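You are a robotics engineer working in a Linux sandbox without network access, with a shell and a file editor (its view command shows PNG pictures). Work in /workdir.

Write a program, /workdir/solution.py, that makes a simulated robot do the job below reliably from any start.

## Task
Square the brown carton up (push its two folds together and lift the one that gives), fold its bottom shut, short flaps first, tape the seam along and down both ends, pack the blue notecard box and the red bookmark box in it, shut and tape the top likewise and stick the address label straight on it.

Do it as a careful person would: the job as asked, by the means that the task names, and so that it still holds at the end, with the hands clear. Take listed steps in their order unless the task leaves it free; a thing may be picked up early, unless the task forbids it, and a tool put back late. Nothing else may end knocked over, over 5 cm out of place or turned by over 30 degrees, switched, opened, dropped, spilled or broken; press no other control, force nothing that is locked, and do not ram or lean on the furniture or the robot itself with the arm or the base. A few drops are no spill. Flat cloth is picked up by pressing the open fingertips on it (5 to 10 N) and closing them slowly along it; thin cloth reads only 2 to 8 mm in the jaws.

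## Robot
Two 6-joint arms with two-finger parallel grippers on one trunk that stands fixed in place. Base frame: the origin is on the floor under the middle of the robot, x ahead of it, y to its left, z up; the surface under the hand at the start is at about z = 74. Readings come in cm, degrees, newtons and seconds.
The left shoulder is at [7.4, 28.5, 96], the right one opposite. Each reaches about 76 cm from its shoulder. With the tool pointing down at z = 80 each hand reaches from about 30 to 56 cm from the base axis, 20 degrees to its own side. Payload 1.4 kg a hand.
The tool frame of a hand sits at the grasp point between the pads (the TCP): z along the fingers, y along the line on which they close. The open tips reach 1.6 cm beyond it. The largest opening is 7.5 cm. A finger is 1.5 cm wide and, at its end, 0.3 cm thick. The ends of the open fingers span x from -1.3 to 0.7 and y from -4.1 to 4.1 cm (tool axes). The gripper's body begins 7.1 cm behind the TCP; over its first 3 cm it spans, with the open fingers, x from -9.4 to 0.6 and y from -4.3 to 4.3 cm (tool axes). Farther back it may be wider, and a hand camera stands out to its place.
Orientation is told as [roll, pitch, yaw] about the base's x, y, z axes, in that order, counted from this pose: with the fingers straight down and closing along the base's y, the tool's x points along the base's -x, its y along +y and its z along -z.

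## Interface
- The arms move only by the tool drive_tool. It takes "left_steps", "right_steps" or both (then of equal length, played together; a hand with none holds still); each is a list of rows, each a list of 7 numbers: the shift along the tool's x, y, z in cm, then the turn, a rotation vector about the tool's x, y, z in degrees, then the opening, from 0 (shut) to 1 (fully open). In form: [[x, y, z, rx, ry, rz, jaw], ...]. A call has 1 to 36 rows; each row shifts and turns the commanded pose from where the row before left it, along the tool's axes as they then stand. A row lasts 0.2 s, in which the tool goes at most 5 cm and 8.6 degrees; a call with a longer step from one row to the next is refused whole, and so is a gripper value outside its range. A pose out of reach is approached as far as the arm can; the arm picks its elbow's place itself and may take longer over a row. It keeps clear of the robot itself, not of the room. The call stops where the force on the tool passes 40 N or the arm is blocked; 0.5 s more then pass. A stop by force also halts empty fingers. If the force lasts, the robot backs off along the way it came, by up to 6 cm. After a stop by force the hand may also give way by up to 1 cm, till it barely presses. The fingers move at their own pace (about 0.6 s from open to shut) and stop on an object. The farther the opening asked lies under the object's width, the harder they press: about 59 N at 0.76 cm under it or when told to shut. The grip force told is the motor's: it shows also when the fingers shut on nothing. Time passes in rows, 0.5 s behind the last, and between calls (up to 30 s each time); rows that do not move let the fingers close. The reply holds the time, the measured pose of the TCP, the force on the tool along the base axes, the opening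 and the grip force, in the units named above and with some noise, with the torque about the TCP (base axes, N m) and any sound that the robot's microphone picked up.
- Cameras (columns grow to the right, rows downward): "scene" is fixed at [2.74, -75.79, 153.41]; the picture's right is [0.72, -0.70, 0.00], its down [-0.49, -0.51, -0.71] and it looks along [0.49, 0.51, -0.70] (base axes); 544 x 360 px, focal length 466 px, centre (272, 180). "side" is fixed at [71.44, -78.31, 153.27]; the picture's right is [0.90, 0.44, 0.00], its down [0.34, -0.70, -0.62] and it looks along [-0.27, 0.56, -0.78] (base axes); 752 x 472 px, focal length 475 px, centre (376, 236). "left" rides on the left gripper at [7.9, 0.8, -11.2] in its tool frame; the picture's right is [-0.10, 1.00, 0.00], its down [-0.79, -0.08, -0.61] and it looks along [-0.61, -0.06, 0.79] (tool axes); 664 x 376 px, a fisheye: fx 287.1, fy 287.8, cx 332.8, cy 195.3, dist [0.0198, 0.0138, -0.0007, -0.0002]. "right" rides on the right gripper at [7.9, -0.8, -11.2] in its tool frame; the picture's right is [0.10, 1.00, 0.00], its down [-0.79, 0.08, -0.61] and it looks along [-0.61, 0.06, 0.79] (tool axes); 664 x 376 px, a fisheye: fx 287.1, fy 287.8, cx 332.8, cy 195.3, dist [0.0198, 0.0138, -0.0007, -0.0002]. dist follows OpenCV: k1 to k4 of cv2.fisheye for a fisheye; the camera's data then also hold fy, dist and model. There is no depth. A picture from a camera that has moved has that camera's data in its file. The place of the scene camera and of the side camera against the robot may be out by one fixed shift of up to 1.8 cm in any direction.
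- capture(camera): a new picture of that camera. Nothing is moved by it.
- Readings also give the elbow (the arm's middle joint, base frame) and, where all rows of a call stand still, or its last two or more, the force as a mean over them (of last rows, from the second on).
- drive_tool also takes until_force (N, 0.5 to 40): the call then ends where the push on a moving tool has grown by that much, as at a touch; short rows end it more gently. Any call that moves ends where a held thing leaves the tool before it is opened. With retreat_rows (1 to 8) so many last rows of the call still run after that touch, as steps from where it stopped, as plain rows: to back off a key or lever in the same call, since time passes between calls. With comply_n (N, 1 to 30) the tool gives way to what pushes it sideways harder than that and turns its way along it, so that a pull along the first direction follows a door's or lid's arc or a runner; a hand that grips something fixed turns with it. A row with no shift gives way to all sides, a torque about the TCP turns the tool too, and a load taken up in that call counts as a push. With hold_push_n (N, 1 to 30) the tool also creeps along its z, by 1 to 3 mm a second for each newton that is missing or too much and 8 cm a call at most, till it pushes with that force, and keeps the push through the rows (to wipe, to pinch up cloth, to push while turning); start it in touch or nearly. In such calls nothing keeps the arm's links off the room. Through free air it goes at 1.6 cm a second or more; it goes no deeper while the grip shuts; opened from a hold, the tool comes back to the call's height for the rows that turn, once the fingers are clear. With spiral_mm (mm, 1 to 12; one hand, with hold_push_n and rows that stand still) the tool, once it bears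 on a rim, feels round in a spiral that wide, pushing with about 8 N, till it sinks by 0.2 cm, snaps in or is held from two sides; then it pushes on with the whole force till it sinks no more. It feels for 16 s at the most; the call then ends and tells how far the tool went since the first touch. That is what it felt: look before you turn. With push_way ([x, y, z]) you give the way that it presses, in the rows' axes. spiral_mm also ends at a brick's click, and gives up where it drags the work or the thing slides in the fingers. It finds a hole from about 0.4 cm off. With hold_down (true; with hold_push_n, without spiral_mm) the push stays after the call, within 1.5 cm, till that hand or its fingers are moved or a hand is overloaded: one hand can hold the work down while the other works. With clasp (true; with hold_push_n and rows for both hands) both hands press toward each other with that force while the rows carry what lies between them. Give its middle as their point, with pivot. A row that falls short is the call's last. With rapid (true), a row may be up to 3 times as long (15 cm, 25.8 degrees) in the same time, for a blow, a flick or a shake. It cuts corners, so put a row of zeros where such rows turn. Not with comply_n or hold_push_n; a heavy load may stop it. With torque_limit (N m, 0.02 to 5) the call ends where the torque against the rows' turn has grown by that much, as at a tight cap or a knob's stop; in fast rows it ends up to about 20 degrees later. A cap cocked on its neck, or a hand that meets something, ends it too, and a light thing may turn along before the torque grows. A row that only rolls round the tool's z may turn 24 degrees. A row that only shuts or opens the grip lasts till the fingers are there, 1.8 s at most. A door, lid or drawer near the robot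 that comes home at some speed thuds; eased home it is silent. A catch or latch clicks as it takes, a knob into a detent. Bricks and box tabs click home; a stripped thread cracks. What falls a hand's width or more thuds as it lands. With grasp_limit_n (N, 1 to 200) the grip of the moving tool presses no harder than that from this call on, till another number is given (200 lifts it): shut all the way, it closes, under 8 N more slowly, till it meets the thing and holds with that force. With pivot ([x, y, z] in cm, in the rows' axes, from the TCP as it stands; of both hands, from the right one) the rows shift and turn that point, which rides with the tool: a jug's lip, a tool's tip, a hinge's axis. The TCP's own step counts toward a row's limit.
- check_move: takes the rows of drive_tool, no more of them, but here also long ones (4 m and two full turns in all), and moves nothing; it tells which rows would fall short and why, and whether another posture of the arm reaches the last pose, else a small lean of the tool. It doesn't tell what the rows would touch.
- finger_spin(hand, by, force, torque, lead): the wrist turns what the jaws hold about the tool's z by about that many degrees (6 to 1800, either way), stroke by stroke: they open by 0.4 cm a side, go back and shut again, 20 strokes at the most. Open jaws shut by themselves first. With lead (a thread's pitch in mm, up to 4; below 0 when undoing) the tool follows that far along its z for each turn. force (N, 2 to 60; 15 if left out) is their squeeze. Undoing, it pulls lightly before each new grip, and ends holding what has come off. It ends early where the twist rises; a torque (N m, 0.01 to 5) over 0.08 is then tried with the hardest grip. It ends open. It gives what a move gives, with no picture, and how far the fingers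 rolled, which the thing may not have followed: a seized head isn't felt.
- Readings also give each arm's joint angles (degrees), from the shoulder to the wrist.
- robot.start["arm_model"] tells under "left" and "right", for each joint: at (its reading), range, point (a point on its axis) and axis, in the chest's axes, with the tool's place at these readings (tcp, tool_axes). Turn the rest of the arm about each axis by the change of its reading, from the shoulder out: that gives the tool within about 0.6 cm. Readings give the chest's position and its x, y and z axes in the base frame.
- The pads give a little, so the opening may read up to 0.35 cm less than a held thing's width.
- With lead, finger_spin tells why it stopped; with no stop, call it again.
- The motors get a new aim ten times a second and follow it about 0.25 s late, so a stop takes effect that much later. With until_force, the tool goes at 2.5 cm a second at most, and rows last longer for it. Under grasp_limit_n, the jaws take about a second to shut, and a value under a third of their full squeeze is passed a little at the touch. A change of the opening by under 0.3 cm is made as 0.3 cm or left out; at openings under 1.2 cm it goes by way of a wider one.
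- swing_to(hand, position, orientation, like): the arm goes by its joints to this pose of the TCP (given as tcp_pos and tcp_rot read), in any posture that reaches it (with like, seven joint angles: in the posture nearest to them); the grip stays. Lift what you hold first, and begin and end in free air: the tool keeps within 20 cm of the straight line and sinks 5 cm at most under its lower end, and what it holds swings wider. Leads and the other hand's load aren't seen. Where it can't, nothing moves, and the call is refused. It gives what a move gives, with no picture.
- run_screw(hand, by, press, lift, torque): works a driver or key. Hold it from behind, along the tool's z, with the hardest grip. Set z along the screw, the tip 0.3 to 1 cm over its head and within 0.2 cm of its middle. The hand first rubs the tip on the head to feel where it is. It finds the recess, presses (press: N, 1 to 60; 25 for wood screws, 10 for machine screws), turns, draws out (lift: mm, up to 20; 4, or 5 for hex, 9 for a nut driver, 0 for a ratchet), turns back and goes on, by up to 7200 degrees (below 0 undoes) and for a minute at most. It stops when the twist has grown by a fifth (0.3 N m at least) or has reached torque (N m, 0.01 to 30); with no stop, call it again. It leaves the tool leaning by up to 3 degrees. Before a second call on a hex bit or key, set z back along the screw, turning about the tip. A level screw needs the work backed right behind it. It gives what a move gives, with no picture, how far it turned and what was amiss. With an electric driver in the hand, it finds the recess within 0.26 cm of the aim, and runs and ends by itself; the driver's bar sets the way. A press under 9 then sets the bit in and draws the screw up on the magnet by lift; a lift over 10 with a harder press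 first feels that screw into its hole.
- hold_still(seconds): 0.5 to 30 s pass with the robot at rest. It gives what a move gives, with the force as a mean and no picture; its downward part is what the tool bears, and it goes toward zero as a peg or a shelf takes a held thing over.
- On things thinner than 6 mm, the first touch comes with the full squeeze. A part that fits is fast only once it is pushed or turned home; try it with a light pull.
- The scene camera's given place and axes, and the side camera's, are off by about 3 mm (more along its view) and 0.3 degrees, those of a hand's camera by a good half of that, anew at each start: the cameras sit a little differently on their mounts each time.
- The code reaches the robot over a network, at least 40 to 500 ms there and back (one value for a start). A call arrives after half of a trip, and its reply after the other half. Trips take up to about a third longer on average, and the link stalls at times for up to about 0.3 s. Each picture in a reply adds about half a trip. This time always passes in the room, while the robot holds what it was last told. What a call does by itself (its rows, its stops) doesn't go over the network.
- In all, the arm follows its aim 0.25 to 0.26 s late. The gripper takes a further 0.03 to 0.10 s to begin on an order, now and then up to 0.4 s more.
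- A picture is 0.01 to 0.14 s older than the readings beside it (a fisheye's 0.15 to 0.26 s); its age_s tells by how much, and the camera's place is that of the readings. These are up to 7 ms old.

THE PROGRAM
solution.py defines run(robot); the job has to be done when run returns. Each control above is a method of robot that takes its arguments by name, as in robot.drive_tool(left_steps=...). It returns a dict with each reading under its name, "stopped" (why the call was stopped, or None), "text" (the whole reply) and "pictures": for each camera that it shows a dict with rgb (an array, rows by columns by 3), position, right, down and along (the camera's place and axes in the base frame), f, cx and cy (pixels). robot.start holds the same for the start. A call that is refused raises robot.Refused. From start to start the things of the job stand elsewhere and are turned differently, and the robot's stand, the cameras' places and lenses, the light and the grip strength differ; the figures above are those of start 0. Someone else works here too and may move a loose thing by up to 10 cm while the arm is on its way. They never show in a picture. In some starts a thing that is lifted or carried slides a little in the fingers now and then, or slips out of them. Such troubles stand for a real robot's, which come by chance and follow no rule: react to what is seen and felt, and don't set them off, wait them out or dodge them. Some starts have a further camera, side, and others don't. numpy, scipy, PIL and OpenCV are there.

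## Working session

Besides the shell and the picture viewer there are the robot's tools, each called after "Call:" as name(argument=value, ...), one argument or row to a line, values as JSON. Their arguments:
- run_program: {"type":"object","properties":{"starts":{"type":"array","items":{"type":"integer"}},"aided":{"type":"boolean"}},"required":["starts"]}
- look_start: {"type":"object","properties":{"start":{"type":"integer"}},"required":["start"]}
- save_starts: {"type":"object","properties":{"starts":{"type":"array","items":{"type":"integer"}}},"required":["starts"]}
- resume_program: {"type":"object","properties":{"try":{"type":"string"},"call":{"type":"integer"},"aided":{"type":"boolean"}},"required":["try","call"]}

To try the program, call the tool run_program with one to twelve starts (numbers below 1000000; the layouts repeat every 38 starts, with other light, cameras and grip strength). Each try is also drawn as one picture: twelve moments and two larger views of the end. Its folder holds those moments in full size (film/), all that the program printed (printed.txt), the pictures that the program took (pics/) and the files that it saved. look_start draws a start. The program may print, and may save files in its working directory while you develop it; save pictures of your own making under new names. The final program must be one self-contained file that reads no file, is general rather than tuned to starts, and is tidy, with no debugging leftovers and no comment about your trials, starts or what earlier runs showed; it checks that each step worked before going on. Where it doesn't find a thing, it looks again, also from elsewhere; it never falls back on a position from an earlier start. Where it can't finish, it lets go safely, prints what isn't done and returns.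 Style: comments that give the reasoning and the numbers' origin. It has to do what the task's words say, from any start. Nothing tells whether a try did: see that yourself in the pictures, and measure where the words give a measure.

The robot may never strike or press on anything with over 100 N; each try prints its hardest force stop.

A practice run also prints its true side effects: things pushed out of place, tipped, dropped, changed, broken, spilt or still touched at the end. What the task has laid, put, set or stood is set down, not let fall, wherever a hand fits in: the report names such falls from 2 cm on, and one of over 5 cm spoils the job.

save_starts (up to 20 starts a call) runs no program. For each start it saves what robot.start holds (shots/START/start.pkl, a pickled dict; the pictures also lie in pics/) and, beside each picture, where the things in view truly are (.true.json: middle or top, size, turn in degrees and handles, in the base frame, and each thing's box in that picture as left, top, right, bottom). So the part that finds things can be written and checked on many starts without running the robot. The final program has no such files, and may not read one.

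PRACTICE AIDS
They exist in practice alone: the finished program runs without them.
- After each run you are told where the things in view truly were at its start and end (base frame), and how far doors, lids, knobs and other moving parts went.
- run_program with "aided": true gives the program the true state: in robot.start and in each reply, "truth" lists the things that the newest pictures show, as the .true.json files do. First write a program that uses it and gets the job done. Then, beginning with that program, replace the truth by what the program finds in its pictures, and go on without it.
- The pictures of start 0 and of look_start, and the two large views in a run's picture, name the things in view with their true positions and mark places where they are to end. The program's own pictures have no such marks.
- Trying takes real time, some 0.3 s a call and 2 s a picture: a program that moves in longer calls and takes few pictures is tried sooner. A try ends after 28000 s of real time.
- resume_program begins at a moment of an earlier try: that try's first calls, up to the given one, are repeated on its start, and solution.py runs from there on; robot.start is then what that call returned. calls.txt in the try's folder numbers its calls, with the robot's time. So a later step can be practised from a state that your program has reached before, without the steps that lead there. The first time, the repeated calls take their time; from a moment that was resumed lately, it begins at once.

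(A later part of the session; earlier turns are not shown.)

```bash
cd /workdir && cat src/20_eyes.py src/30_shapes.py
```

```text
# ---------------------------------------------------------------- the cameras

class View:
    """A picture with its camera's place, axes (right, down, along) and lens."""

    def __init__(self, camera, picture):
        self.camera = camera
        self.rgb = picture["rgb"]
        self.place = vec(picture["position"])
        self.turn = Rotation.from_matrix(np.c_[picture["right"], picture["down"], picture["along"]]).as_matrix()
        self.focal = vec(picture["f"], picture.get("fy", picture["f"]))
        self.middle = vec(picture["cx"], picture["cy"])
        self.bend = [*picture["dist"][::-1], 1] if picture.get("model") == "fisheye" else None
        # Pixels that show the robot itself or what it holds.
        self.hidden = np.zeros(self.rgb.shape[:2], np.uint8)
        self.joints = None
        self.table_tint, self.table_light = np.zeros(3), 4.6

    def pixels(self, points):
        p = (points - self.place) @ self.turn
        if self.bend is None:
            return self.middle + self.focal * p[..., :2] / np.maximum(p[..., 2:], 1e-3)
        across = np.linalg.norm(p[..., :2], axis=-1, keepdims=True) + 1e-9
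        angle = np.arctan2(across, p[..., 2:])
        return self.middle + self.focal * p[..., :2] / across * angle * np.polyval(self.bend, angle ** 2)

    def sample(self, points):
        """The colours seen at a grid of points, and where the view of them is free."""
        at = self.pixels(points).astype(np.float32)
        colours = cv2.remap(self.rgb.astype(np.float32), at, None, cv2.INTER_LINEAR)
        free = cv2.remap(1 - self.hidden.astype(np.float32), at, None, cv2.INTER_LINEAR) > 0.99
        rays = points - self.place
        # A fisheye's picture ends in a black rim some 62 degrees off its axis.
        return colours, free & (rays @ self.turn[:, 2] > cos(60) * np.linalg.norm(rays, axis=-1))

    def hide(self, centres, radii):
        around = np.arange(0, 360, 24)[:, None]
        for centre, radius in zip(centres, radii):
            ray = centre - self.place
            far = np.linalg.norm(ray)
            if far > radius + 0.3 and ray @ self.turn[:, 2] > 0:
                a, b, _ = axes(ray, self.turn[:, 0] + 1e-3).T
                rim = centre + (a * cos(around) + b * sin(around)) * radius / np.sqrt(1 - (radius / far) ** 2)
                cv2.fillPoly(self.hidden, [np.clip(self.pixels(rim), -3000, 3000).astype(np.int32)], 1)


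class Eyes:
    """Takes pictures and puts their cameras where they truly are."""

    def __init__(self, robot, arms):
        self.robot, self.arms = robot, arms
        pictures = robot.start["pictures"]
        self.fixed = [camera for camera in ("scene", "side") if camera in pictures]
        # Each camera's place and axes, as told and as found: in its tool's frame, or else the room's.
        self.told = {}
        for camera in (*HANDS, *self.fixed):
            view = View(camera, pictures.get(camera) or robot.capture(camera=camera)["pictures"][camera])
            tool = arms.reading(camera) if camera in HANDS else Aim(np.zeros(3), np.eye(3))
            self.told[camera] = ((view.place - tool.place) @ tool.turn, tool.turn.T @ view.turn)
        self.seat = dict(self.told)

    def take(self, camera):
        view = View(camera, self.robot.capture(camera=camera)["pictures"][camera])
        if camera in HANDS:
            place, turn = self.told[camera]
            turn = view.turn @ turn.T
            view.joints = self.arms.bent_joints(camera, Aim(view.place - turn @ place, turn))
        self.locate(view)
        for hand in HANDS:
            own = hand == camera
            joints = view.joints if own else self.arms.joints(hand, self.arms.measured(hand))
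            centres, radii = self.arms.balls(hand, joints, self.arms.reading(hand).jaw)
            view.hide(centres, radii + (0.35 if own else 1.2))
        table_in(view)
        return view

    def locate(self, view):
        view.place, view.turn = self.seat[view.camera]
        if view.camera in HANDS:
            tool = Posture(self.arms.mount[view.camera], view.joints)
            view.place, view.turn = tool.place + tool.turn @ view.place, tool.turn @ view.turn


def tint_and_light(colours):
    """Log colour split into a part that shade does not change and the brightness."""
    logs = np.log(colours + 6)
    light = logs.mean(axis=-1)
    return logs - light[..., None], light


# ---------------------------------------------------------------- calibration

# The readings of the arms are off by some degrees a joint, which puts the fingers centimetres
# from where they are believed to be. The table's mottled top serves as a target: the same spot,
# seen from many postures, has to come out at the same place.
PER_CM = 3
PLAN = np.stack(np.broadcast_arrays(*np.ix_(np.arange(14, 96, 1 / PER_CM), np.arange(-78, 54, 1 / PER_CM)),
                                    TABLE), axis=-1)
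# Postures of the right arm (the left one mirrors them) in which each joint takes widely different
# angles while the camera looks at the table and the hand stays 15 cm above it.
SURVEY = vec((-25, 6, 84, 75, -18, -6), (-26, -26, 147, -3, 31, -86), (-24, -12, 130, 48, 70, -1),
             (-19, 18, 116, 65, 53, 100), (3, 24, 68, 73, -11, 67), (34, 42, 43, 69, 5, -102),
             (55, 22, 111, 61, -45, -96), (63, 21, 115, 27, -74, -61))
MIRROR = {"left": vec(-1, 1, 1, 1, -1, -1), "right": np.ones(6)}


def table_in(view):
    """On the plan's grid: the brightness seen and where that is bare table. Notes the table's colour."""
    colours, free = view.sample(PLAN)
    rays = PLAN - view.place
    free &= -rays[..., 2] > 0.4 * np.linalg.norm(rays, axis=-1)
    tint, light = tint_and_light(colours)
    grey = free & (np.abs(tint).max(axis=-1) < 0.25) & (light > 3) & (light < 5.3)
    if grey.sum() < 300:
        return light, np.zeros_like(grey)
    view.table_tint, view.table_light = np.median(tint[grey], axis=0), np.median(light[grey])
    bare = free & (np.abs(tint - view.table_tint).max(axis=-1) < 0.1) & (np.abs(light - view.table_light) < 0.6)
    return light, cv2.erode(bare.astype(np.uint8), np.ones((5, 5), np.uint8)) > 0


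def mottling(view):
    light, bare = table_in(view)
    bare = bare.astype(np.float32)
    fine, coarse = (cv2.GaussianBlur(light * bare, (0, 0), cm * PER_CM)
                    / (cv2.GaussianBlur(bare, (0, 0), cm * PER_CM) + 1e-4) for cm in (0.25, 1.2))
    return np.clip(fine - coarse, -0.07, 0.07) * bare, bare


def same_spots(first, second, reach):
    """Pairs of places on the plan at which two pictures show the same 8 cm patch of table."""
    half, reach, pitch = 4 * PER_CM, int(reach * PER_CM), 5 * PER_CM
    size = 2 * half + 1
    shared = np.minimum(*(cv2.blur(bare, (size, size)) for _, bare in (first, second))) > 0.85
    first, second = np.pad(first[0], half), np.pad(second[0], half + reach)
    pairs = []
    for i, j in np.argwhere(shared[::pitch, ::pitch]) * pitch:
        likeness = cv2.matchTemplate(second[i:i + size + 2 * reach, j:j + size + 2 * reach],
                                     first[i:i + size, j:j + size], cv2.TM_CCOEFF_NORMED)
        a, b = np.unravel_index(likeness.argmax(), likeness.shape)
        if likeness[a, b] > 0.65 and 0 < a < 2 * reach and 0 < b < 2 * reach:
            low, top, high = np.c_[likeness[a - 1:a + 2, b], likeness[a, b - 1:b + 2]]
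            peak = vec(a, b) - reach + (high - low) / (2 * (2 * top - low - high) + 1e-9)
            pairs.append((PLAN[i, j], PLAN[i, j] + np.r_[peak, 0] / PER_CM))
    return vec(pairs).reshape(-1, 2, 3)


def calibrate(eyes, views):
    """Find the arms' mounts and the cameras' seats. Returns the matches and their median error."""
    cameras = [*HANDS, *eyes.fixed]
    # Expected errors in cm and degrees. An arm: joint offsets, shoulder's place, its lean.
    # A camera: place and turn. Each picture's joints may have some play of their own.
    spread = [[3] * 6 + [0.7] * 3 + [1] * 2] * 2 + [[0.15] * 3 + [0.2] * 3] * 2
    spread += [[1] * 3 + [0.3] * 3] * len(eyes.fixed) + [[0.08] * 6 * len(views)]
    cuts, spread = np.cumsum([len(s) for s in spread])[:-1], np.concatenate(spread)

    def placed(guess):
        parts = np.split(guess * spread, cuts)
        for hand, e in zip(HANDS, parts):
            eyes.arms.mount[hand] = Mount(BELIEVED[hand].place + e[6:9], turned([*e[9:], 0]), e[:6])
        places, turns = np.zeros((len(views), 3)), np.zeros((len(views), 3, 3))
        for camera, e in zip(cameras, parts[2:]):
            place, turn = eyes.seat[camera] = eyes.told[camera][0] + e[:3], turned(e[3:]) @ eyes.told[camera][1]
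            own = [k for k, view in enumerate(views) if view.camera == camera]
            if camera in HANDS:
                tool = Posture(eyes.arms.mount[camera],
                               vec([views[k].joints for k in own]) + parts[-1].reshape(-1, 6)[own])
                place, turn = tool.place + tool.turn @ place, tool.turn @ turn
            places[own], turns[own] = place, turn
        return places, turns

    def misses(guess):
        places, turns = placed(guess)
        directions = np.einsum("nkij,nkj->nki", turns[pairs], rays)
        stretch = (TABLE - places[pairs][..., 2]) / directions[..., 2]
        spots = places[pairs] + directions * stretch[..., None]
        # Divided by the stretch, or the fit would gain by shrinking the whole scene.
        return (spots[:, 0, :2] - spots[:, 1, :2]) / stretch.mean(axis=1)[:, None]

    def costs(guess):
        e = misses(guess) / tolerance
        return np.r_[(e / (1 + (e ** 2).sum(axis=1, keepdims=True) / 2) ** 0.4).ravel(), guess]

    guess = np.zeros(len(spread))
    for reach, tolerance in ((8, 1), (3, 0.25), (1.2, 0.07)):
        patterns = [mottling(view) for view in views]
        pairs, rays = [], []
        for i, j in combinations(range(len(views)), 2):
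            spots = same_spots(patterns[i], patterns[j], reach)
            if len(spots) >= 3:
                pairs += [(i, j)] * len(spots)
                rays += [[(spot - views[k].place) @ views[k].turn for spot, k in zip(two, (i, j))]
                         for two in spots]
        if len(pairs) < 30:
            return len(pairs), np.inf
        pairs, rays = np.array(pairs), vec(rays)
        guess = least_squares(costs, guess, max_nfev=20).x
        for view, place, turn in zip(views, *placed(guess)):
            view.place, view.turn = place, turn
    return len(pairs), np.median(np.abs(misses(guess)))

# ---------------------------------------------------------------- shapes in pictures

def above(value, edge, soft=0.04):
    return np.clip((value - edge) / (2 * soft) + 0.5, 0, 1)


def colour_classes(colours, view):
    """How well each pixel fits each material, from 0 to 1.

    The table is neutral grey, so its colour in the same picture takes out the lamp and the camera.
    The edges lie midway between the materials' log colour ratios.
    """
    tint, light = tint_and_light(colours)
    tint, light = tint - view.table_tint, light - view.table_light
    redder, yellower = tint[..., 0] - tint[..., 1], tint[..., 1] - tint[..., 2]
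    red = above(redder, 0.25, 0.08) * above(0.55 * redder, yellower)
    card = above(yellower, 0.15) * above(0.62, yellower) * above(yellower, 0.9 * redder)
    roll = above(yellower, 0.45, 0.1)
    blue = above(-redder - yellower, 0.2, 0.06)
    white = above(light, 0.45, 0.1) * above(0.14, np.abs(yellower)) * above(0.3, np.abs(redder))
    # Glare turns any material white, and the small boxes have white in their print.
    return {"card": np.maximum(card, 0.5 * white), "gun": np.max([red, roll, 0.65 * white], axis=0), "white": white,
            "blue": np.maximum(blue, 0.75 * white), "red": np.maximum(red, 0.75 * white)}


class Sight:
    """What one picture says about a thing: a cut-out around it, each pixel for it or against it."""

    def __init__(self, view, centre, radius, material, table, others=()):
        ray = centre - view.place
        far = np.linalg.norm(ray)
        slope = min(1.4, radius / np.sqrt(max(far ** 2 - radius ** 2, 1)))
        self.place, self.turn = view.place, axes(ray, view.turn[:, 0] + 1e-3)
        self.focal = min(1.3 * view.focal[0], 130 / slope)
        self.half = int(self.focal * slope)
        steps = np.arange(-self.half, self.half + 1) / self.focal
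        self.rays = np.stack(np.broadcast_arrays(steps, steps[:, None], 1), axis=-1) @ self.turn.T
        self.colours, free = view.sample(self.place + self.rays)
        for other in others:
            free &= self.cover(other.parts()) == 0
        votes = 2 * colour_classes(self.colours, view)[material] - 1
        # Beyond the table the room may have any colour, so there a match proves nothing.
        behind = self.place + self.rays * (TABLE - self.place[2]) / np.minimum(self.rays[..., 2:], -1e-3)
        votes = np.where(table.distance(behind) < 0.1, votes, np.minimum(votes, 0))
        self.votes = (votes * free).astype(np.float32)
        # A pixel's area at the thing, with the sharper picture counting for more.
        self.weight = far / self.focal

    def cover(self, parts):
        mask = np.zeros(self.rays.shape[:2], np.uint8)
        p = (np.concatenate(parts) - self.place) @ self.turn
        pixels = (16 * (self.half + self.focal * p[:, :2] / np.maximum(p[:, 2:], 1))).astype(np.int32)
        first = 0
        for part in parts:
            cv2.fillConvexPoly(mask, cv2.convexHull(pixels[first:first + len(part)]), 1, cv2.LINE_8, 4)
            first += len(part)
        return mask

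    def score(self, parts):
        return self.weight * float(np.vdot(self.votes, self.cover(parts)))


def agreement(sights, parts):
    """From -1 to 1, how far the pixels inside the outline show the thing, and the share seen at all."""
    masks = [sight.cover(parts) for sight in sights]
    seen = sum(s.weight * np.abs(s.votes[m > 0]).sum() for s, m in zip(sights, masks))
    whole = sum(s.weight * m.sum() for s, m in zip(sights, masks))
    return sum(sight.score(parts) for sight in sights) / (seen + 1), seen / (whole + 1)


def best_fit(sights, shape, spread):
    """The changes to a shape, expected to be about as large as spread, that suit the pictures best.

    An evolution strategy: try a cloud of changes, then move and reshape the cloud towards the best.
    """
    random, size = np.random.default_rng(0), len(spread)
    middle, cloud = np.zeros(size), np.eye(size)
    for _ in range(14 + 2 * size):
        tries = random.multivariate_normal(middle, cloud, 16 + 4 * size)
        scores = []
        for one in tries:
            parts = shape(one * spread).parts()
            scores.append(sum(sight.score(parts) for sight in sights) - 0.5 * one @ one)
        best = tries[np.argsort(scores)[-4 - size:]] - middle
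        middle, cloud = middle + best.mean(axis=0), 0.4 * cloud + 0.6 * best.T @ best / len(best)
    return shape(middle * spread)


def block(x, y, z):
    """The corners of a block between those limits."""
    return vec([(a, b, c) for a in x for b in y for c in z])


def drum(x, y, z, radius):
    return vec([(x + radius * cos(a), y + radius * sin(a), c) for a in range(0, 360, 20) for c in z])


@dataclass
class Thing:
    """A rigid thing: its outline as convex parts, and the box around it, in its own frame."""
    name: str
    material: str
    size: np.ndarray
    outline: list
    place: np.ndarray = field(default_factory=lambda: np.zeros(3))
    turn: np.ndarray = field(default_factory=lambda: np.eye(3))

    def parts(self):
        return [self.place + part @ self.turn.T for part in self.outline]

    def box(self):
        return Box(self.place, self.turn, self.size / 2)

    def slid(self, change):
        return replace(self, place=self.place + (*change[:2], 0), turn=turned(Z * change[2]) @ self.turn)

    @property
    def yaw(self):
        return heading(self.turn[:, 0])


def brick(name, material, size, height=None):
    size = vec(size)
    return Thing(name, material, size, [block(*np.outer(size, (-0.5, 0.5)))],
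                 Z * (TABLE + (height or size[2] / 2)))


def plan_votes(views, material, height, table):
    """On a 1 cm grid at that height: how far the pictures agree that the material is there."""
    grid = PLAN[::PER_CM, ::PER_CM] * (1, 1, 0) + Z * height
    total, count = np.zeros(grid.shape[:2]), np.zeros(grid.shape[:2])
    for view in views:
        colours, free = view.sample(grid)
        rays = grid - view.place
        weight = free * np.maximum(-rays[..., 2] / np.linalg.norm(rays, axis=-1) - 0.3, 0)
        total += weight * (2 * colour_classes(colours, view)[material] - 1)
        count += weight
    votes = (total / (count + 0.05)).astype(np.float32)
    return grid, np.where(table.distance(PLAN[::PER_CM, ::PER_CM]) < 0.1, votes, np.minimum(votes, 0))


def search_plan(views, thing, table, others=()):
    """The place and turn, to about 1 cm and 5 degrees, at which the thing's plan fits best."""
    grid, votes = plan_votes(views, thing.material, thing.place[2], table)
    for other in others:
        for part in other.parts():
            corners = np.round(part[:, 1::-1] - grid[0, 0, 1::-1]).astype(np.int32)
            cv2.fillConvexPoly(votes, cv2.convexHull(corners), -0.5)
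    half = int(max(np.linalg.norm(part[:, :2] - thing.place[:2], axis=1).max() for part in thing.parts())) + 3
    best = (-np.inf, None)
    for yaw in range(0, 360, 6):
        inside = np.zeros((2 * half + 1,) * 2, np.uint8)
        for part in thing.slid((0, 0, yaw)).parts():
            corners = np.round(part[:, 1::-1] - thing.place[1::-1] + half).astype(np.int32)
            cv2.fillConvexPoly(inside, cv2.convexHull(corners), 1)
        # The rim around it must not be of the same colour, or any larger patch would do.
        rim = cv2.dilate(inside, np.ones((5, 5), np.uint8)) - inside
        fit = cv2.filter2D(votes, -1, inside / inside.sum() - 0.5 * rim / rim.sum(),
                           borderType=cv2.BORDER_CONSTANT)
        at = np.unravel_index(fit.argmax(), fit.shape)
        if fit[at] > best[0]:
            best = (fit[at], thing.slid((*(grid[at] - thing.place)[:2], yaw)))
    return best[1]


# ---------------------------------------------------------------- the things of the job

# Sizes are those of the things themselves. The carton: between the middles of its walls.
LENGTH, WIDTH, HEIGHT, CARD = 21.0, 14.4, 9.6, 0.35
# Per wall (two short, two long): its flaps' creases from mid-height, their length and width.
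CREASE, FLAP, FLAP_WIDTH = vec(4.4, 4.4, 4.8, 4.8), vec(7.2, 7.2, 7.4, 7.4), vec(13.4, 13.4, 20.4, 20.4)


@dataclass
class Carton:
    """The axes run along the long walls, across them, and through the tube to its upper end.

    Walls and flaps are counted: short at +x, short at -x, long at +y, long at -y.
    A flap is at 0 degrees in line with its wall and at 90 when shut.
    """
    place: np.ndarray
    turn: np.ndarray
    corner: float = 90.0
    upper: np.ndarray = field(default_factory=lambda: np.zeros(4))
    lower: np.ndarray = field(default_factory=lambda: np.zeros(4))
    name = "carton"
    material = "card"

    def walls(self):
        """Each wall's middle, the direction along it and its inward normal."""
        d, n, _ = self.turn.T
        short, out = n * sin(self.corner) - d * cos(self.corner), d * sin(self.corner) + n * cos(self.corner)
        middles = self.place + vec(d * LENGTH, -d * LENGTH, short * WIDTH, -short * WIDTH) / 2
        return middles, vec(short, short, d, d), vec(-out, out, -n, n)

    def parts(self):
        middles, along, inward = self.walls()
        u = self.turn[:, 2]
        plates = [(middles, along * vec(WIDTH, WIDTH, LENGTH, LENGTH)[:, None], CREASE[:, None] * 2 * u, inward)]
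        for end, angles in ((u, self.upper[:, None]), (-u, self.lower[:, None])):
            reach = (end * cos(angles) + inward * sin(angles)) * FLAP[:, None]
            plates.append((middles + CREASE[:, None] * end + reach / 2, along * FLAP_WIDTH[:, None], reach,
                           inward * cos(angles) - end * sin(angles)))
        signs = block((-0.5, 0.5), (-0.5, 0.5), (-CARD / 2, CARD / 2))
        return [part for centres, *edges in plates for part in centres[:, None] + signs @ np.stack(edges, axis=1)]

    def hinge(self, k):
        """The middle of an upper flap's crease, and the way in which it folds."""
        middles, _, inward = self.walls()
        return middles[k] + CREASE[k] * self.turn[:, 2], inward[k]

    def box(self):
        corners = (np.concatenate(self.parts()) - self.place) @ self.turn
        low, high = corners.min(axis=0), corners.max(axis=0)
        return Box(self.place + self.turn @ (low + high) / 2, self.turn, (high - low) / 2)

    def slid(self, change):
        return replace(self, place=self.place + (*change[:2], 0), turn=turned(Z * change[2]) @ self.turn)

    def bent(self, change):
        """Slid, with its corner angle changed, and the upper flaps if the change goes on."""
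        corner = self.corner + change[3]
        rise = self.turn[2, 1] * WIDTH / 2 * (sin(corner) - sin(self.corner))
        return replace(self, place=self.place + rise * Z, corner=corner,
                       upper=self.upper + (change[4:] if len(change) > 4 else 0)).slid(change)

    @property
    def yaw(self):
        return heading(self.turn[:, 0])


def lying_carton(place, yaw, corner):
    """The tube on one of its long walls."""
    d = level(yaw)
    return Carton(vec(*place[:2], TABLE + CARD / 2 + WIDTH / 2 * sin(corner)), np.c_[d, Z, np.cross(d, Z)], corner)


def standing_carton(place, yaw, on_flaps):
    """The tube on end: on its open flaps, or on its shut bottom."""
    if on_flaps:
        return Carton(vec(*place[:2], TABLE + CREASE[2] + FLAP[2]), turned(Z * yaw))
    return Carton(vec(*place[:2], TABLE + CREASE[2] + CARD / 2), turned(Z * yaw), lower=SHUT)


SHUT = np.full(4, 90.0)
# Two layers of card with a little air between them.
FLAT = 3.5
GOODS = (brick("blue notecard box", "blue", (5.4, 9.6, 3.2)), brick("red bookmark box", "red", (4.6, 12, 2.6)))
LABEL = brick("label", "white", (6.4, 9.6, 0.02), height=7.5)
FEEDER = brick("label feeder", None, (12, 11.8, 7.5))
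# The leaflet leans back on a stand; its white lower margin is what is looked for.
LEAFLET_FOOT = brick("leaflet", "white", (1.5, 42, 1.5))
GUN = Thing("tape gun", "gun", vec(30.7, 12.5, 5.8),
            [drum(3.75, 0.85, (-2.35, 2.45), 5.4), block((-15.25, -3), (-2.8, -0.6), (-1.75, 1.75))], Z * (TABLE + 2.9))
```

```bash
cd /workdir && cat src/40_room.py src/50_carry.py
```

```text
# ---------------------------------------------------------------- the workplace

def table_top(views):
    """The table as a box: only at its height do all pictures show the same mottling."""
    patterns, bare = vec([mottling(view) for view in views]).swapaxes(0, 1)
    squares = (patterns ** 2).sum(axis=0)
    shared, whole = (cv2.blur(a, (7, 7)) for a in (patterns.sum(axis=0) ** 2 - squares,
                                                   squares * (bare.sum(axis=0) - 1)))
    alike = shared > 0.6 * whole + 1e-4
    rows, columns = (np.flatnonzero(alike.sum(axis=k) > 12 * PER_CM) for k in (1, 0))
    low, high = PLAN[rows[0], columns[0]] - 10 * Z, PLAN[rows[-1], columns[-1]]
    return Box((low + high) / 2, np.eye(3), (high - low) / 2)


def leaflet_at(foot):
    """The sheet rises 26.5 cm over 19.3 cm; the wedge under it is taken to be full."""
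    turn = turned(Z * wrap(foot.yaw, 180)) @ turned(Y * -54)
    sheet = brick("leaflet", None, (33, 43, 12))
    return replace(sheet, place=foot.place + turn @ vec(15.5, 0, -6), turn=turn)


def feeder_under(label):
    """The label sticks out of its feeder towards the robot."""
    yaw = wrap(label.yaw + 90, 180)
    return FEEDER.slid((*(label.place + 3.5 * level(yaw))[:2], yaw))


def roomiest(candidates, rate, ample=2.0):
    """The first candidate that leaves ample room, or else the one that leaves the most, and that room."""
    best, most = None, -np.inf
    for candidate in candidates:
        room = rate(candidate)
        if room > most:
            best, most = candidate, room
        if room >= ample:
            break
    return best, most


def choose(what, candidates, rate, ample=2.0):
    best, room = roomiest(candidates, rate, ample)
    # The balls and boxes are a little larger than what they stand for.
    check(room > -1, f"there is no room to {what}")
    return best


def check(condition, complaint):
    if not condition:
        raise Failed(complaint)


def apart(first, second):
    """The gap between two boxes along the axis that parts them best; below 0 they overlap."""
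    ways = np.c_[first.axes, second.axes].T
    reach = sum(np.abs(ways @ box.axes) @ box.half for box in (first, second))
    return (np.abs(ways @ (first.centre - second.centre)) - reach).max()


# Out of the other arm's way, with the hand high beside the trunk.
REST = vec(-50, -20, 125, 75, 0, 0)
# In the tool's frame: the middle of the part of the picture that the fingers leave free.
GAZE = unit((-0.25, 0, 0.97))


class Work:
    """The robot with all that it has found out about the table and the things on it."""

    def __init__(self, robot):
        self.robot = robot
        self.arms = Arms(robot)
        self.eyes = Eyes(robot, self.arms)
        self.table = None
        self.things = {}
        # Each thing's place when first taken, and the grip on the gun.
        self.homes, self.gun_grip = {}, None

    @property
    def carton(self):
        return self.things["carton"]

    @property
    def edge(self):
        return self.table.centre[0] - self.table.half[0]

    def note(self, thing):
        self.things[thing.name] = thing
        return thing

    def boxes(self, *without):
        """What the arms keep clear of. A wall may stand behind the table and at its right end."""
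        if self.table is None:
            # Until it has been seen: anything up to 9 cm tall on the table, 32 cm out of reach.
            return [on_table((60, 0), 0, (84, 240, 9)), on_table((85, 0), 0, (36, 240, 32))]
        walls = [Box(self.table.centre + way * (self.table.half + 22), np.eye(3), 200 - 180 * np.abs(way))
                 for way in (X, -Y)]
        things = [thing.box() for name, thing in self.things.items() if name not in without]
        return walls + things + [self.table] * ("table" not in without)

    def ease(self, *touched, loads=None, without=(), **ways):
        """The room that the ways leave; the fingers may meet the table and the things given."""
        boxes = self.boxes("table", *without, *(thing.name for thing in touched))
        return self.arms.ease(boxes, [self.table, *(thing.box() for thing in touched)], loads, **ways)

    def gap_round(self, thing, *without):
        """The gap that the thing would keep from the others."""
        box = thing.box()
        return min(apart(box, other) for other in self.boxes("table", thing.name, *without))

    def over_table(self, points):
        """How far the points lie inside the table's outline."""
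        return (self.table.half - np.abs(vec(points) - self.table.centre))[..., :2].min()

    def travel(self, *without, **aims):
        """Bring the hands to their aims, one after the other, clearing the way where needed."""
        def gap(hand):
            return self.arms.clearance(hand, self.arms.joints(hand, aims[hand]), [], aims[hand].jaw)

        for hand in sorted(aims, key=gap, reverse=True):
            other = other_than(hand)
            arrived = other in aims and np.allclose(self.arms.aim[other].place, aims[other].place, atol=0.1)
            if gap(hand) < 4 and not arrived and not self.arms.aim[other].force.any():
                self.rest(other)
            self.arms.travel(hand, aims[hand], self.boxes(*without))

    def rest(self, *hands):
        for hand in hands:
            posture = Posture(self.arms.mount[hand], REST * MIRROR[hand])
            self.arms.travel(hand, Aim(posture.place, posture.turn), self.boxes())

    def picture(self, *cameras):
        # A hand's picture is up to 0.26 s old, so the arms have to be at rest before it.
        self.arms.reply = self.robot.hold_still(seconds=0.5)
        return [self.eyes.take(camera) for camera in cameras]

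    def outlooks(self, hand, point, distance):
        """Poses from which the hand's camera sees the point, those near the present one first."""
        camera, aims = self.eyes.seat[hand][0], []
        for towards, tilt, roll in product(range(-90, 91, 30), (20, 40), (0, -50, 50)):
            turn = pointing(towards + (-30 if hand == "left" else 30), tilt, roll) @ axes(GAZE, X).T
            aims.append(Aim(point - turn @ (distance * GAZE + camera), turn))
        now = self.arms.joints(hand)
        return sorted(aims, key=lambda aim: np.linalg.norm(self.arms.joints(hand, aim) - now))

    def look_at(self, hand, point, distance):
        """Take the hand to where its camera has a free view of the point, and take a picture."""
        other = other_than(hand)
        twin, radii = self.arms.balls(other, self.arms.joints(other))

        def rate(aim):
            line = np.linspace(aim.place + aim.turn @ self.eyes.seat[hand][0], point, 8)[:6]
            free = (np.linalg.norm(line[:, None] - twin, axis=-1) - radii).min() - 3
            return min(free, self.arms.ease(self.boxes(), **{hand: aim, other: self.arms.aim[other]}))

        self.travel(**{hand: choose("look", self.outlooks(hand, point, distance), rate, ample=4)})
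        return self.picture(hand)

    def sights(self, thing, views):
        """The best few sights of the thing, where it is thought to be."""
        box = thing.box()
        others = [other for name, other in self.things.items()
                  if name != thing.name and (thing.name, name) != (LABEL.name, FEEDER.name)]
        sights = [Sight(view, box.centre, np.linalg.norm(box.half) + 3, thing.material, self.table, others)
                  for view in views if (box.centre - view.place) @ view.turn[:, 2] > 0]
        parts = thing.parts()
        return sorted(sights, key=lambda s: -s.weight * np.abs(s.votes * s.cover(parts)).sum())[:5]

    def fit(self, thing, views, shape=None, spread=(1, 1, 5)):
        """The thing as the pictures show it, or None if it is not about where it was thought."""
        sights = self.sights(thing, views)
        thing = best_fit(sights, shape or thing.slid, vec(spread))
        match, seen = agreement(sights, thing.parts())
        return thing if match > 0.4 and seen > 0.15 else None

    def search(self, thing, views):
        """Look for the thing all over the table."""
        others = [other for name, other in self.things.items() if name not in (thing.name, FEEDER.name)]
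        return self.fit(search_plan(views, thing, self.table, others), views)

    def sweep(self, postures=SURVEY):
        """Pictures of the whole table from both hands and the fixed cameras."""
        views = []
        for hand in HANDS:
            self.rest(other_than(hand))
            for q in postures * MIRROR[hand]:
                if self.table is None or self.arms.clearance(hand, q, self.boxes()) > 3:
                    posture = Posture(self.arms.mount[hand], q)
                    self.arms.travel(hand, Aim(posture.place, posture.turn, 0), self.boxes())
                    views += self.picture(hand)
        self.rest(hand)
        return views + self.picture(*self.eyes.fixed)

    def inspect(self, spread, hands=HANDS):
        """Look at the carton and fit its place, turn, corner angle and, given more spreads, upper flaps."""
        views = [view for hand in hands for view in self.look_at(hand, self.carton.box().centre, 38)]
        found = self.fit(self.carton, views + self.picture(*self.eyes.fixed), self.carton.bent, spread)
        check(found, "the carton is not as it should be")
        return self.note(found)

    def find(self, thing, views):
        """The thing where it now is: near its known place, else anywhere in these or new pictures."""
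        found = self.fit(thing, views) or self.search(thing, self.sweep())
        check(found, f"the {thing.name} is not to be seen")
        return self.note(found)


def survey(work):
    """Calibrate the arms and cameras, and find the table and all things on it."""
    views = work.sweep()
    matches, error = calibrate(work.eyes, views)
    # A good fit has over a thousand matches that agree to about 0.03 of a pixel's angle times 100.
    check(matches > 300 and error < 0.1, "the arms could not be calibrated on the table's pattern")
    for hand in HANDS:
        work.arms.aim[hand] = work.arms.measured(hand)
    work.table = table_top(views)
    work.things = {}
    foot = work.search(LEAFLET_FOOT, views)
    if foot:
        work.note(leaflet_at(foot))
    for thing in (GUN, *GOODS, LABEL, lying_carton((0, 0), 0, FLAT)):
        found = work.search(thing, views) or work.search(thing, work.sweep())
        check(found, f"the {thing.name} is not to be seen")
        work.note(found)
    work.note(feeder_under(work.things[LABEL.name]))
    # End for end the flat carton has the same outline but for the slits between its flaps.
    sights = work.sights(work.carton, views)
    work.note(max((best_fit(sights, work.carton.slid((0, 0, turn)).slid, vec(0.5, 0.5, 2)) for turn in (0, 180)),
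                  key=lambda carton: sum(sight.score(carton.parts()) for sight in sights)))


# ---------------------------------------------------------------- picking and placing

@dataclass
class Grip:
    """The TCP's pose in a thing's own frame, with the jaws' opening before and width after."""
    place: np.ndarray
    turn: np.ndarray
    opening: float
    width: float

    def aim(self, thing, jaw=0, force=(0, 0, 0), contact=(0, 0, 0)):
        return Aim(thing.place + thing.turn @ self.place, thing.turn @ self.turn, jaw, vec(force),
                   (vec(contact) - self.place) @ self.turn)

    def held(self, thing, tool):
        turn = tool.turn @ self.turn.T
        return replace(thing, place=tool.place - turn @ self.place, turn=turn)

    def load(self, thing):
        if thing.name == GUN.name:
            weight, centre, balls = GUN_WEIGHT, vec(3.25, 0, 0), GUN_BALLS
        else:
            x, y, radius = thing.size / 2 - (1, 1, 0)
            weight, centre, balls = 0.6, np.zeros(3), vec(list(product((-x, x), (-y, 0, y), [0], [radius])))
        return Load(weight, (centre - self.place) @ self.turn,
                    np.c_[(balls[:, :3] - self.place) @ self.turn, balls[:, 3]])


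def handle_grip(camera_side, tilt):
    """On the gun's handle just behind the roll, the fingers leaning towards the roll."""
    return Grip(vec(-6, -1.7, -0.2), axes(vec(sin(tilt), 0, -cos(tilt)), camera_side * X), 0.7, 2.2)


# The wrist cannot roll far enough to take the gun for taping from where it lies, so the gun is
# first turned with the hand the other way round.
CARRYING, TAPING = handle_grip(-1, 20), handle_grip(1, 15)
GUN_WEIGHT = 4.3
GUN_BALLS = vec([(x, -1.7, 0, 1.8) for x in (-13.7, -10.7, -7.7, -4.7)]
                + [(3.75 + 3 * cos(a), 0.85 + 3 * sin(a), z, 2.4) for a in range(0, 360, 60) for z in (-0.8, 0.8)]
                + [(13.3, -4.1, -1, 2.2), (13.3, -4.1, 1, 2.2), (10.3, -3.6, 0, 2.5), (-1.7, -2.6, 0, 2.5)])


def box_grips(thing, tilts=(0, 15, 30)):
    """From above across the width, the fingertips 1.6 cm down its sides."""
    width, _, height = thing.size
    return [Grip(Z * height / 2, pointing(towards, tilt), (width + 1.9) / OPENING, width)
            for tilt in tilts for towards in (90, -90)]


def ease_of_grip(work, hand, thing, grip):
    aim = grip.aim(thing, grip.opening)
    # Fingers may pass close by a neighbour; 1.5 cm more keeps that from ruling the choice.
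    return min(work.ease(thing, **{hand: [aim, aim.shifted(9 * Z)]}) + 1.5,
               work.ease(*{**work.things, thing.name: thing}.values(), **{hand: [aim, aim.shifted(9 * Z)]}))


def pick(work, hand, name, plan):
    """Grip the thing as plan(thing) says. Returns the grip, with the thing not yet lifted."""
    arms = work.arms
    for _ in range(3):
        thing = work.things[name]
        grip = plan(thing)
        over = grip.aim(thing, grip.opening).shifted(10 * Z)
        # Held as for taping, the camera would be past the roll, which it has to see.
        work.travel(**{hand: over.shifted(5 * thing.turn[:, 0] * (grip is TAPING))})
        found = work.find(thing, work.picture(hand, *work.eyes.fixed))
        if np.linalg.norm(found.place - thing.place) < 2 and abs(wrap(found.yaw - thing.yaw)) < 12 \
                and np.linalg.norm(arms.aim[hand].place - over.place) < 6:
            break
    else:
        raise Failed(f"the {name} does not stay where it was seen")
    work.homes.setdefault(name, found)
    aim = grip.aim(found, grip.opening)
    arms.move(**{hand: aim.shifted(5 * Z)})
    arms.move(step=1.5, **{hand: aim})
    # The small boxes are light card: 14 N carries them and leaves them whole.
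    width = arms.grip(hand, 0, grasp_limit_n=200 if name == GUN.name else 14)
    check(abs(width - grip.width) < 0.7, f"the {hand} hand has missed the {name}")
    arms.load[hand] = grip.load(found)
    return grip


def put(work, hand, thing, grip, opening=None):
    """Lower the thing from above its place and let go."""
    arms = work.arms
    arms.move(step=1, **{hand: grip.aim(thing).shifted(-0.1 * Z)})
    check(abs(arms.width(hand) - grip.width) < 0.7, f"the {thing.name} is no longer in the {hand} hand")
    arms.load[hand] = Load()
    arms.move(**{hand: grip.aim(thing)})
    arms.grip(hand, opening or grip.opening, grasp_limit_n=200)
    arms.move(**{hand: arms.aim[hand].shifted(9 * Z)})
    work.note(thing)


def carry(work, hand, name, aim):
    """Go straight if that is free, since a thing that slips then falls least far."""
    way = [work.arms.aim[hand].towards(aim, k) for k in np.linspace(0, 1, 12)]
    other = other_than(hand)
    if work.arms.ease(work.boxes(name), **{hand: way, other: work.arms.aim[other]}) > 0.8:
        work.arms.move(step=2.5, **{hand: way})
    else:
        work.travel(name, **{hand: aim})


def shift(work, hand, name, places, grips, lift):
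    """Take the thing to the first of the places that suits, keeping it low over the table."""
    def plan(thing):
        nonlocal goal
        usable = [(grip, ease_of_grip(work, hand, thing, grip)) for grip in grips]
        goal, (grip, _) = choose(f"move the {name}", product(places, usable),
                                 lambda c: c[1][1] if c[1][1] < 0 else
                                 min(c[1][1], ease_of_grip(work, hand, c[0], c[1][0])))
        return grip

    goal = None
    grip = pick(work, hand, name, plan)
    thing = work.things[name]
    work.arms.move(step=1, **{hand: grip.aim(thing).shifted(lift * Z)})
    carry(work, hand, name, grip.aim(goal).shifted(lift * Z))
    put(work, hand, goal, grip)


def laid(thing, x, y, yaw):
    return thing.slid((x - thing.place[0], y - thing.place[1], yaw - thing.yaw))


def turn_gun(work):
    """Lay the gun to the right of the work, turned so that it can be taken for taping."""
    gun = work.things[GUN.name]
    places = [laid(gun, work.edge + x, y, yaw)
              for y, yaw, x in product(range(-61, -45, 3), (30, 38, 46), (15, 12, 18))]
    places = [place for place in places
              if work.gap_round(place, "carton") > 2 and ease_of_grip(work, "right", place, TAPING) > 2.5]
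    shift(work, "right", GUN.name, places, [CARRYING], lift=4)


def return_gun(work):
    shift(work, "right", GUN.name, [work.homes[GUN.name]], [CARRYING], lift=4)


def clear_goods(work):
    """Move each box, where needed, to the left of the work and within easy reach of the left hand."""
    def handy(thing):
        return (thing.box().corners()[:, 1].min() > 11 and
                max(ease_of_grip(work, "left", thing, grip) for grip in box_grips(thing, [0])) > 2)

    # The one farther left goes first, as it may be in the other's way.
    for thing in sorted((work.things[good.name] for good in GOODS), key=lambda thing: -thing.place[1]):
        if not handy(thing):
            spots = sorted(product(work.edge + np.arange(6, 26, 3), range(16, 40, 3), (90, 45, 0, 135)),
                           key=lambda spot: np.linalg.norm(spot[:2] - thing.place[:2]))
            places = (laid(thing, x, y, thing.yaw + wrap(yaw - thing.yaw, 180)) for x, y, yaw in spots)
            places = [place for place in places if work.over_table(place.box().corners()) > 1.5
                      and work.gap_round(place) > 3]
            shift(work, "left", thing.name, list(islice(filter(handy, places), 12)), box_grips(thing), lift=4.5)
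```

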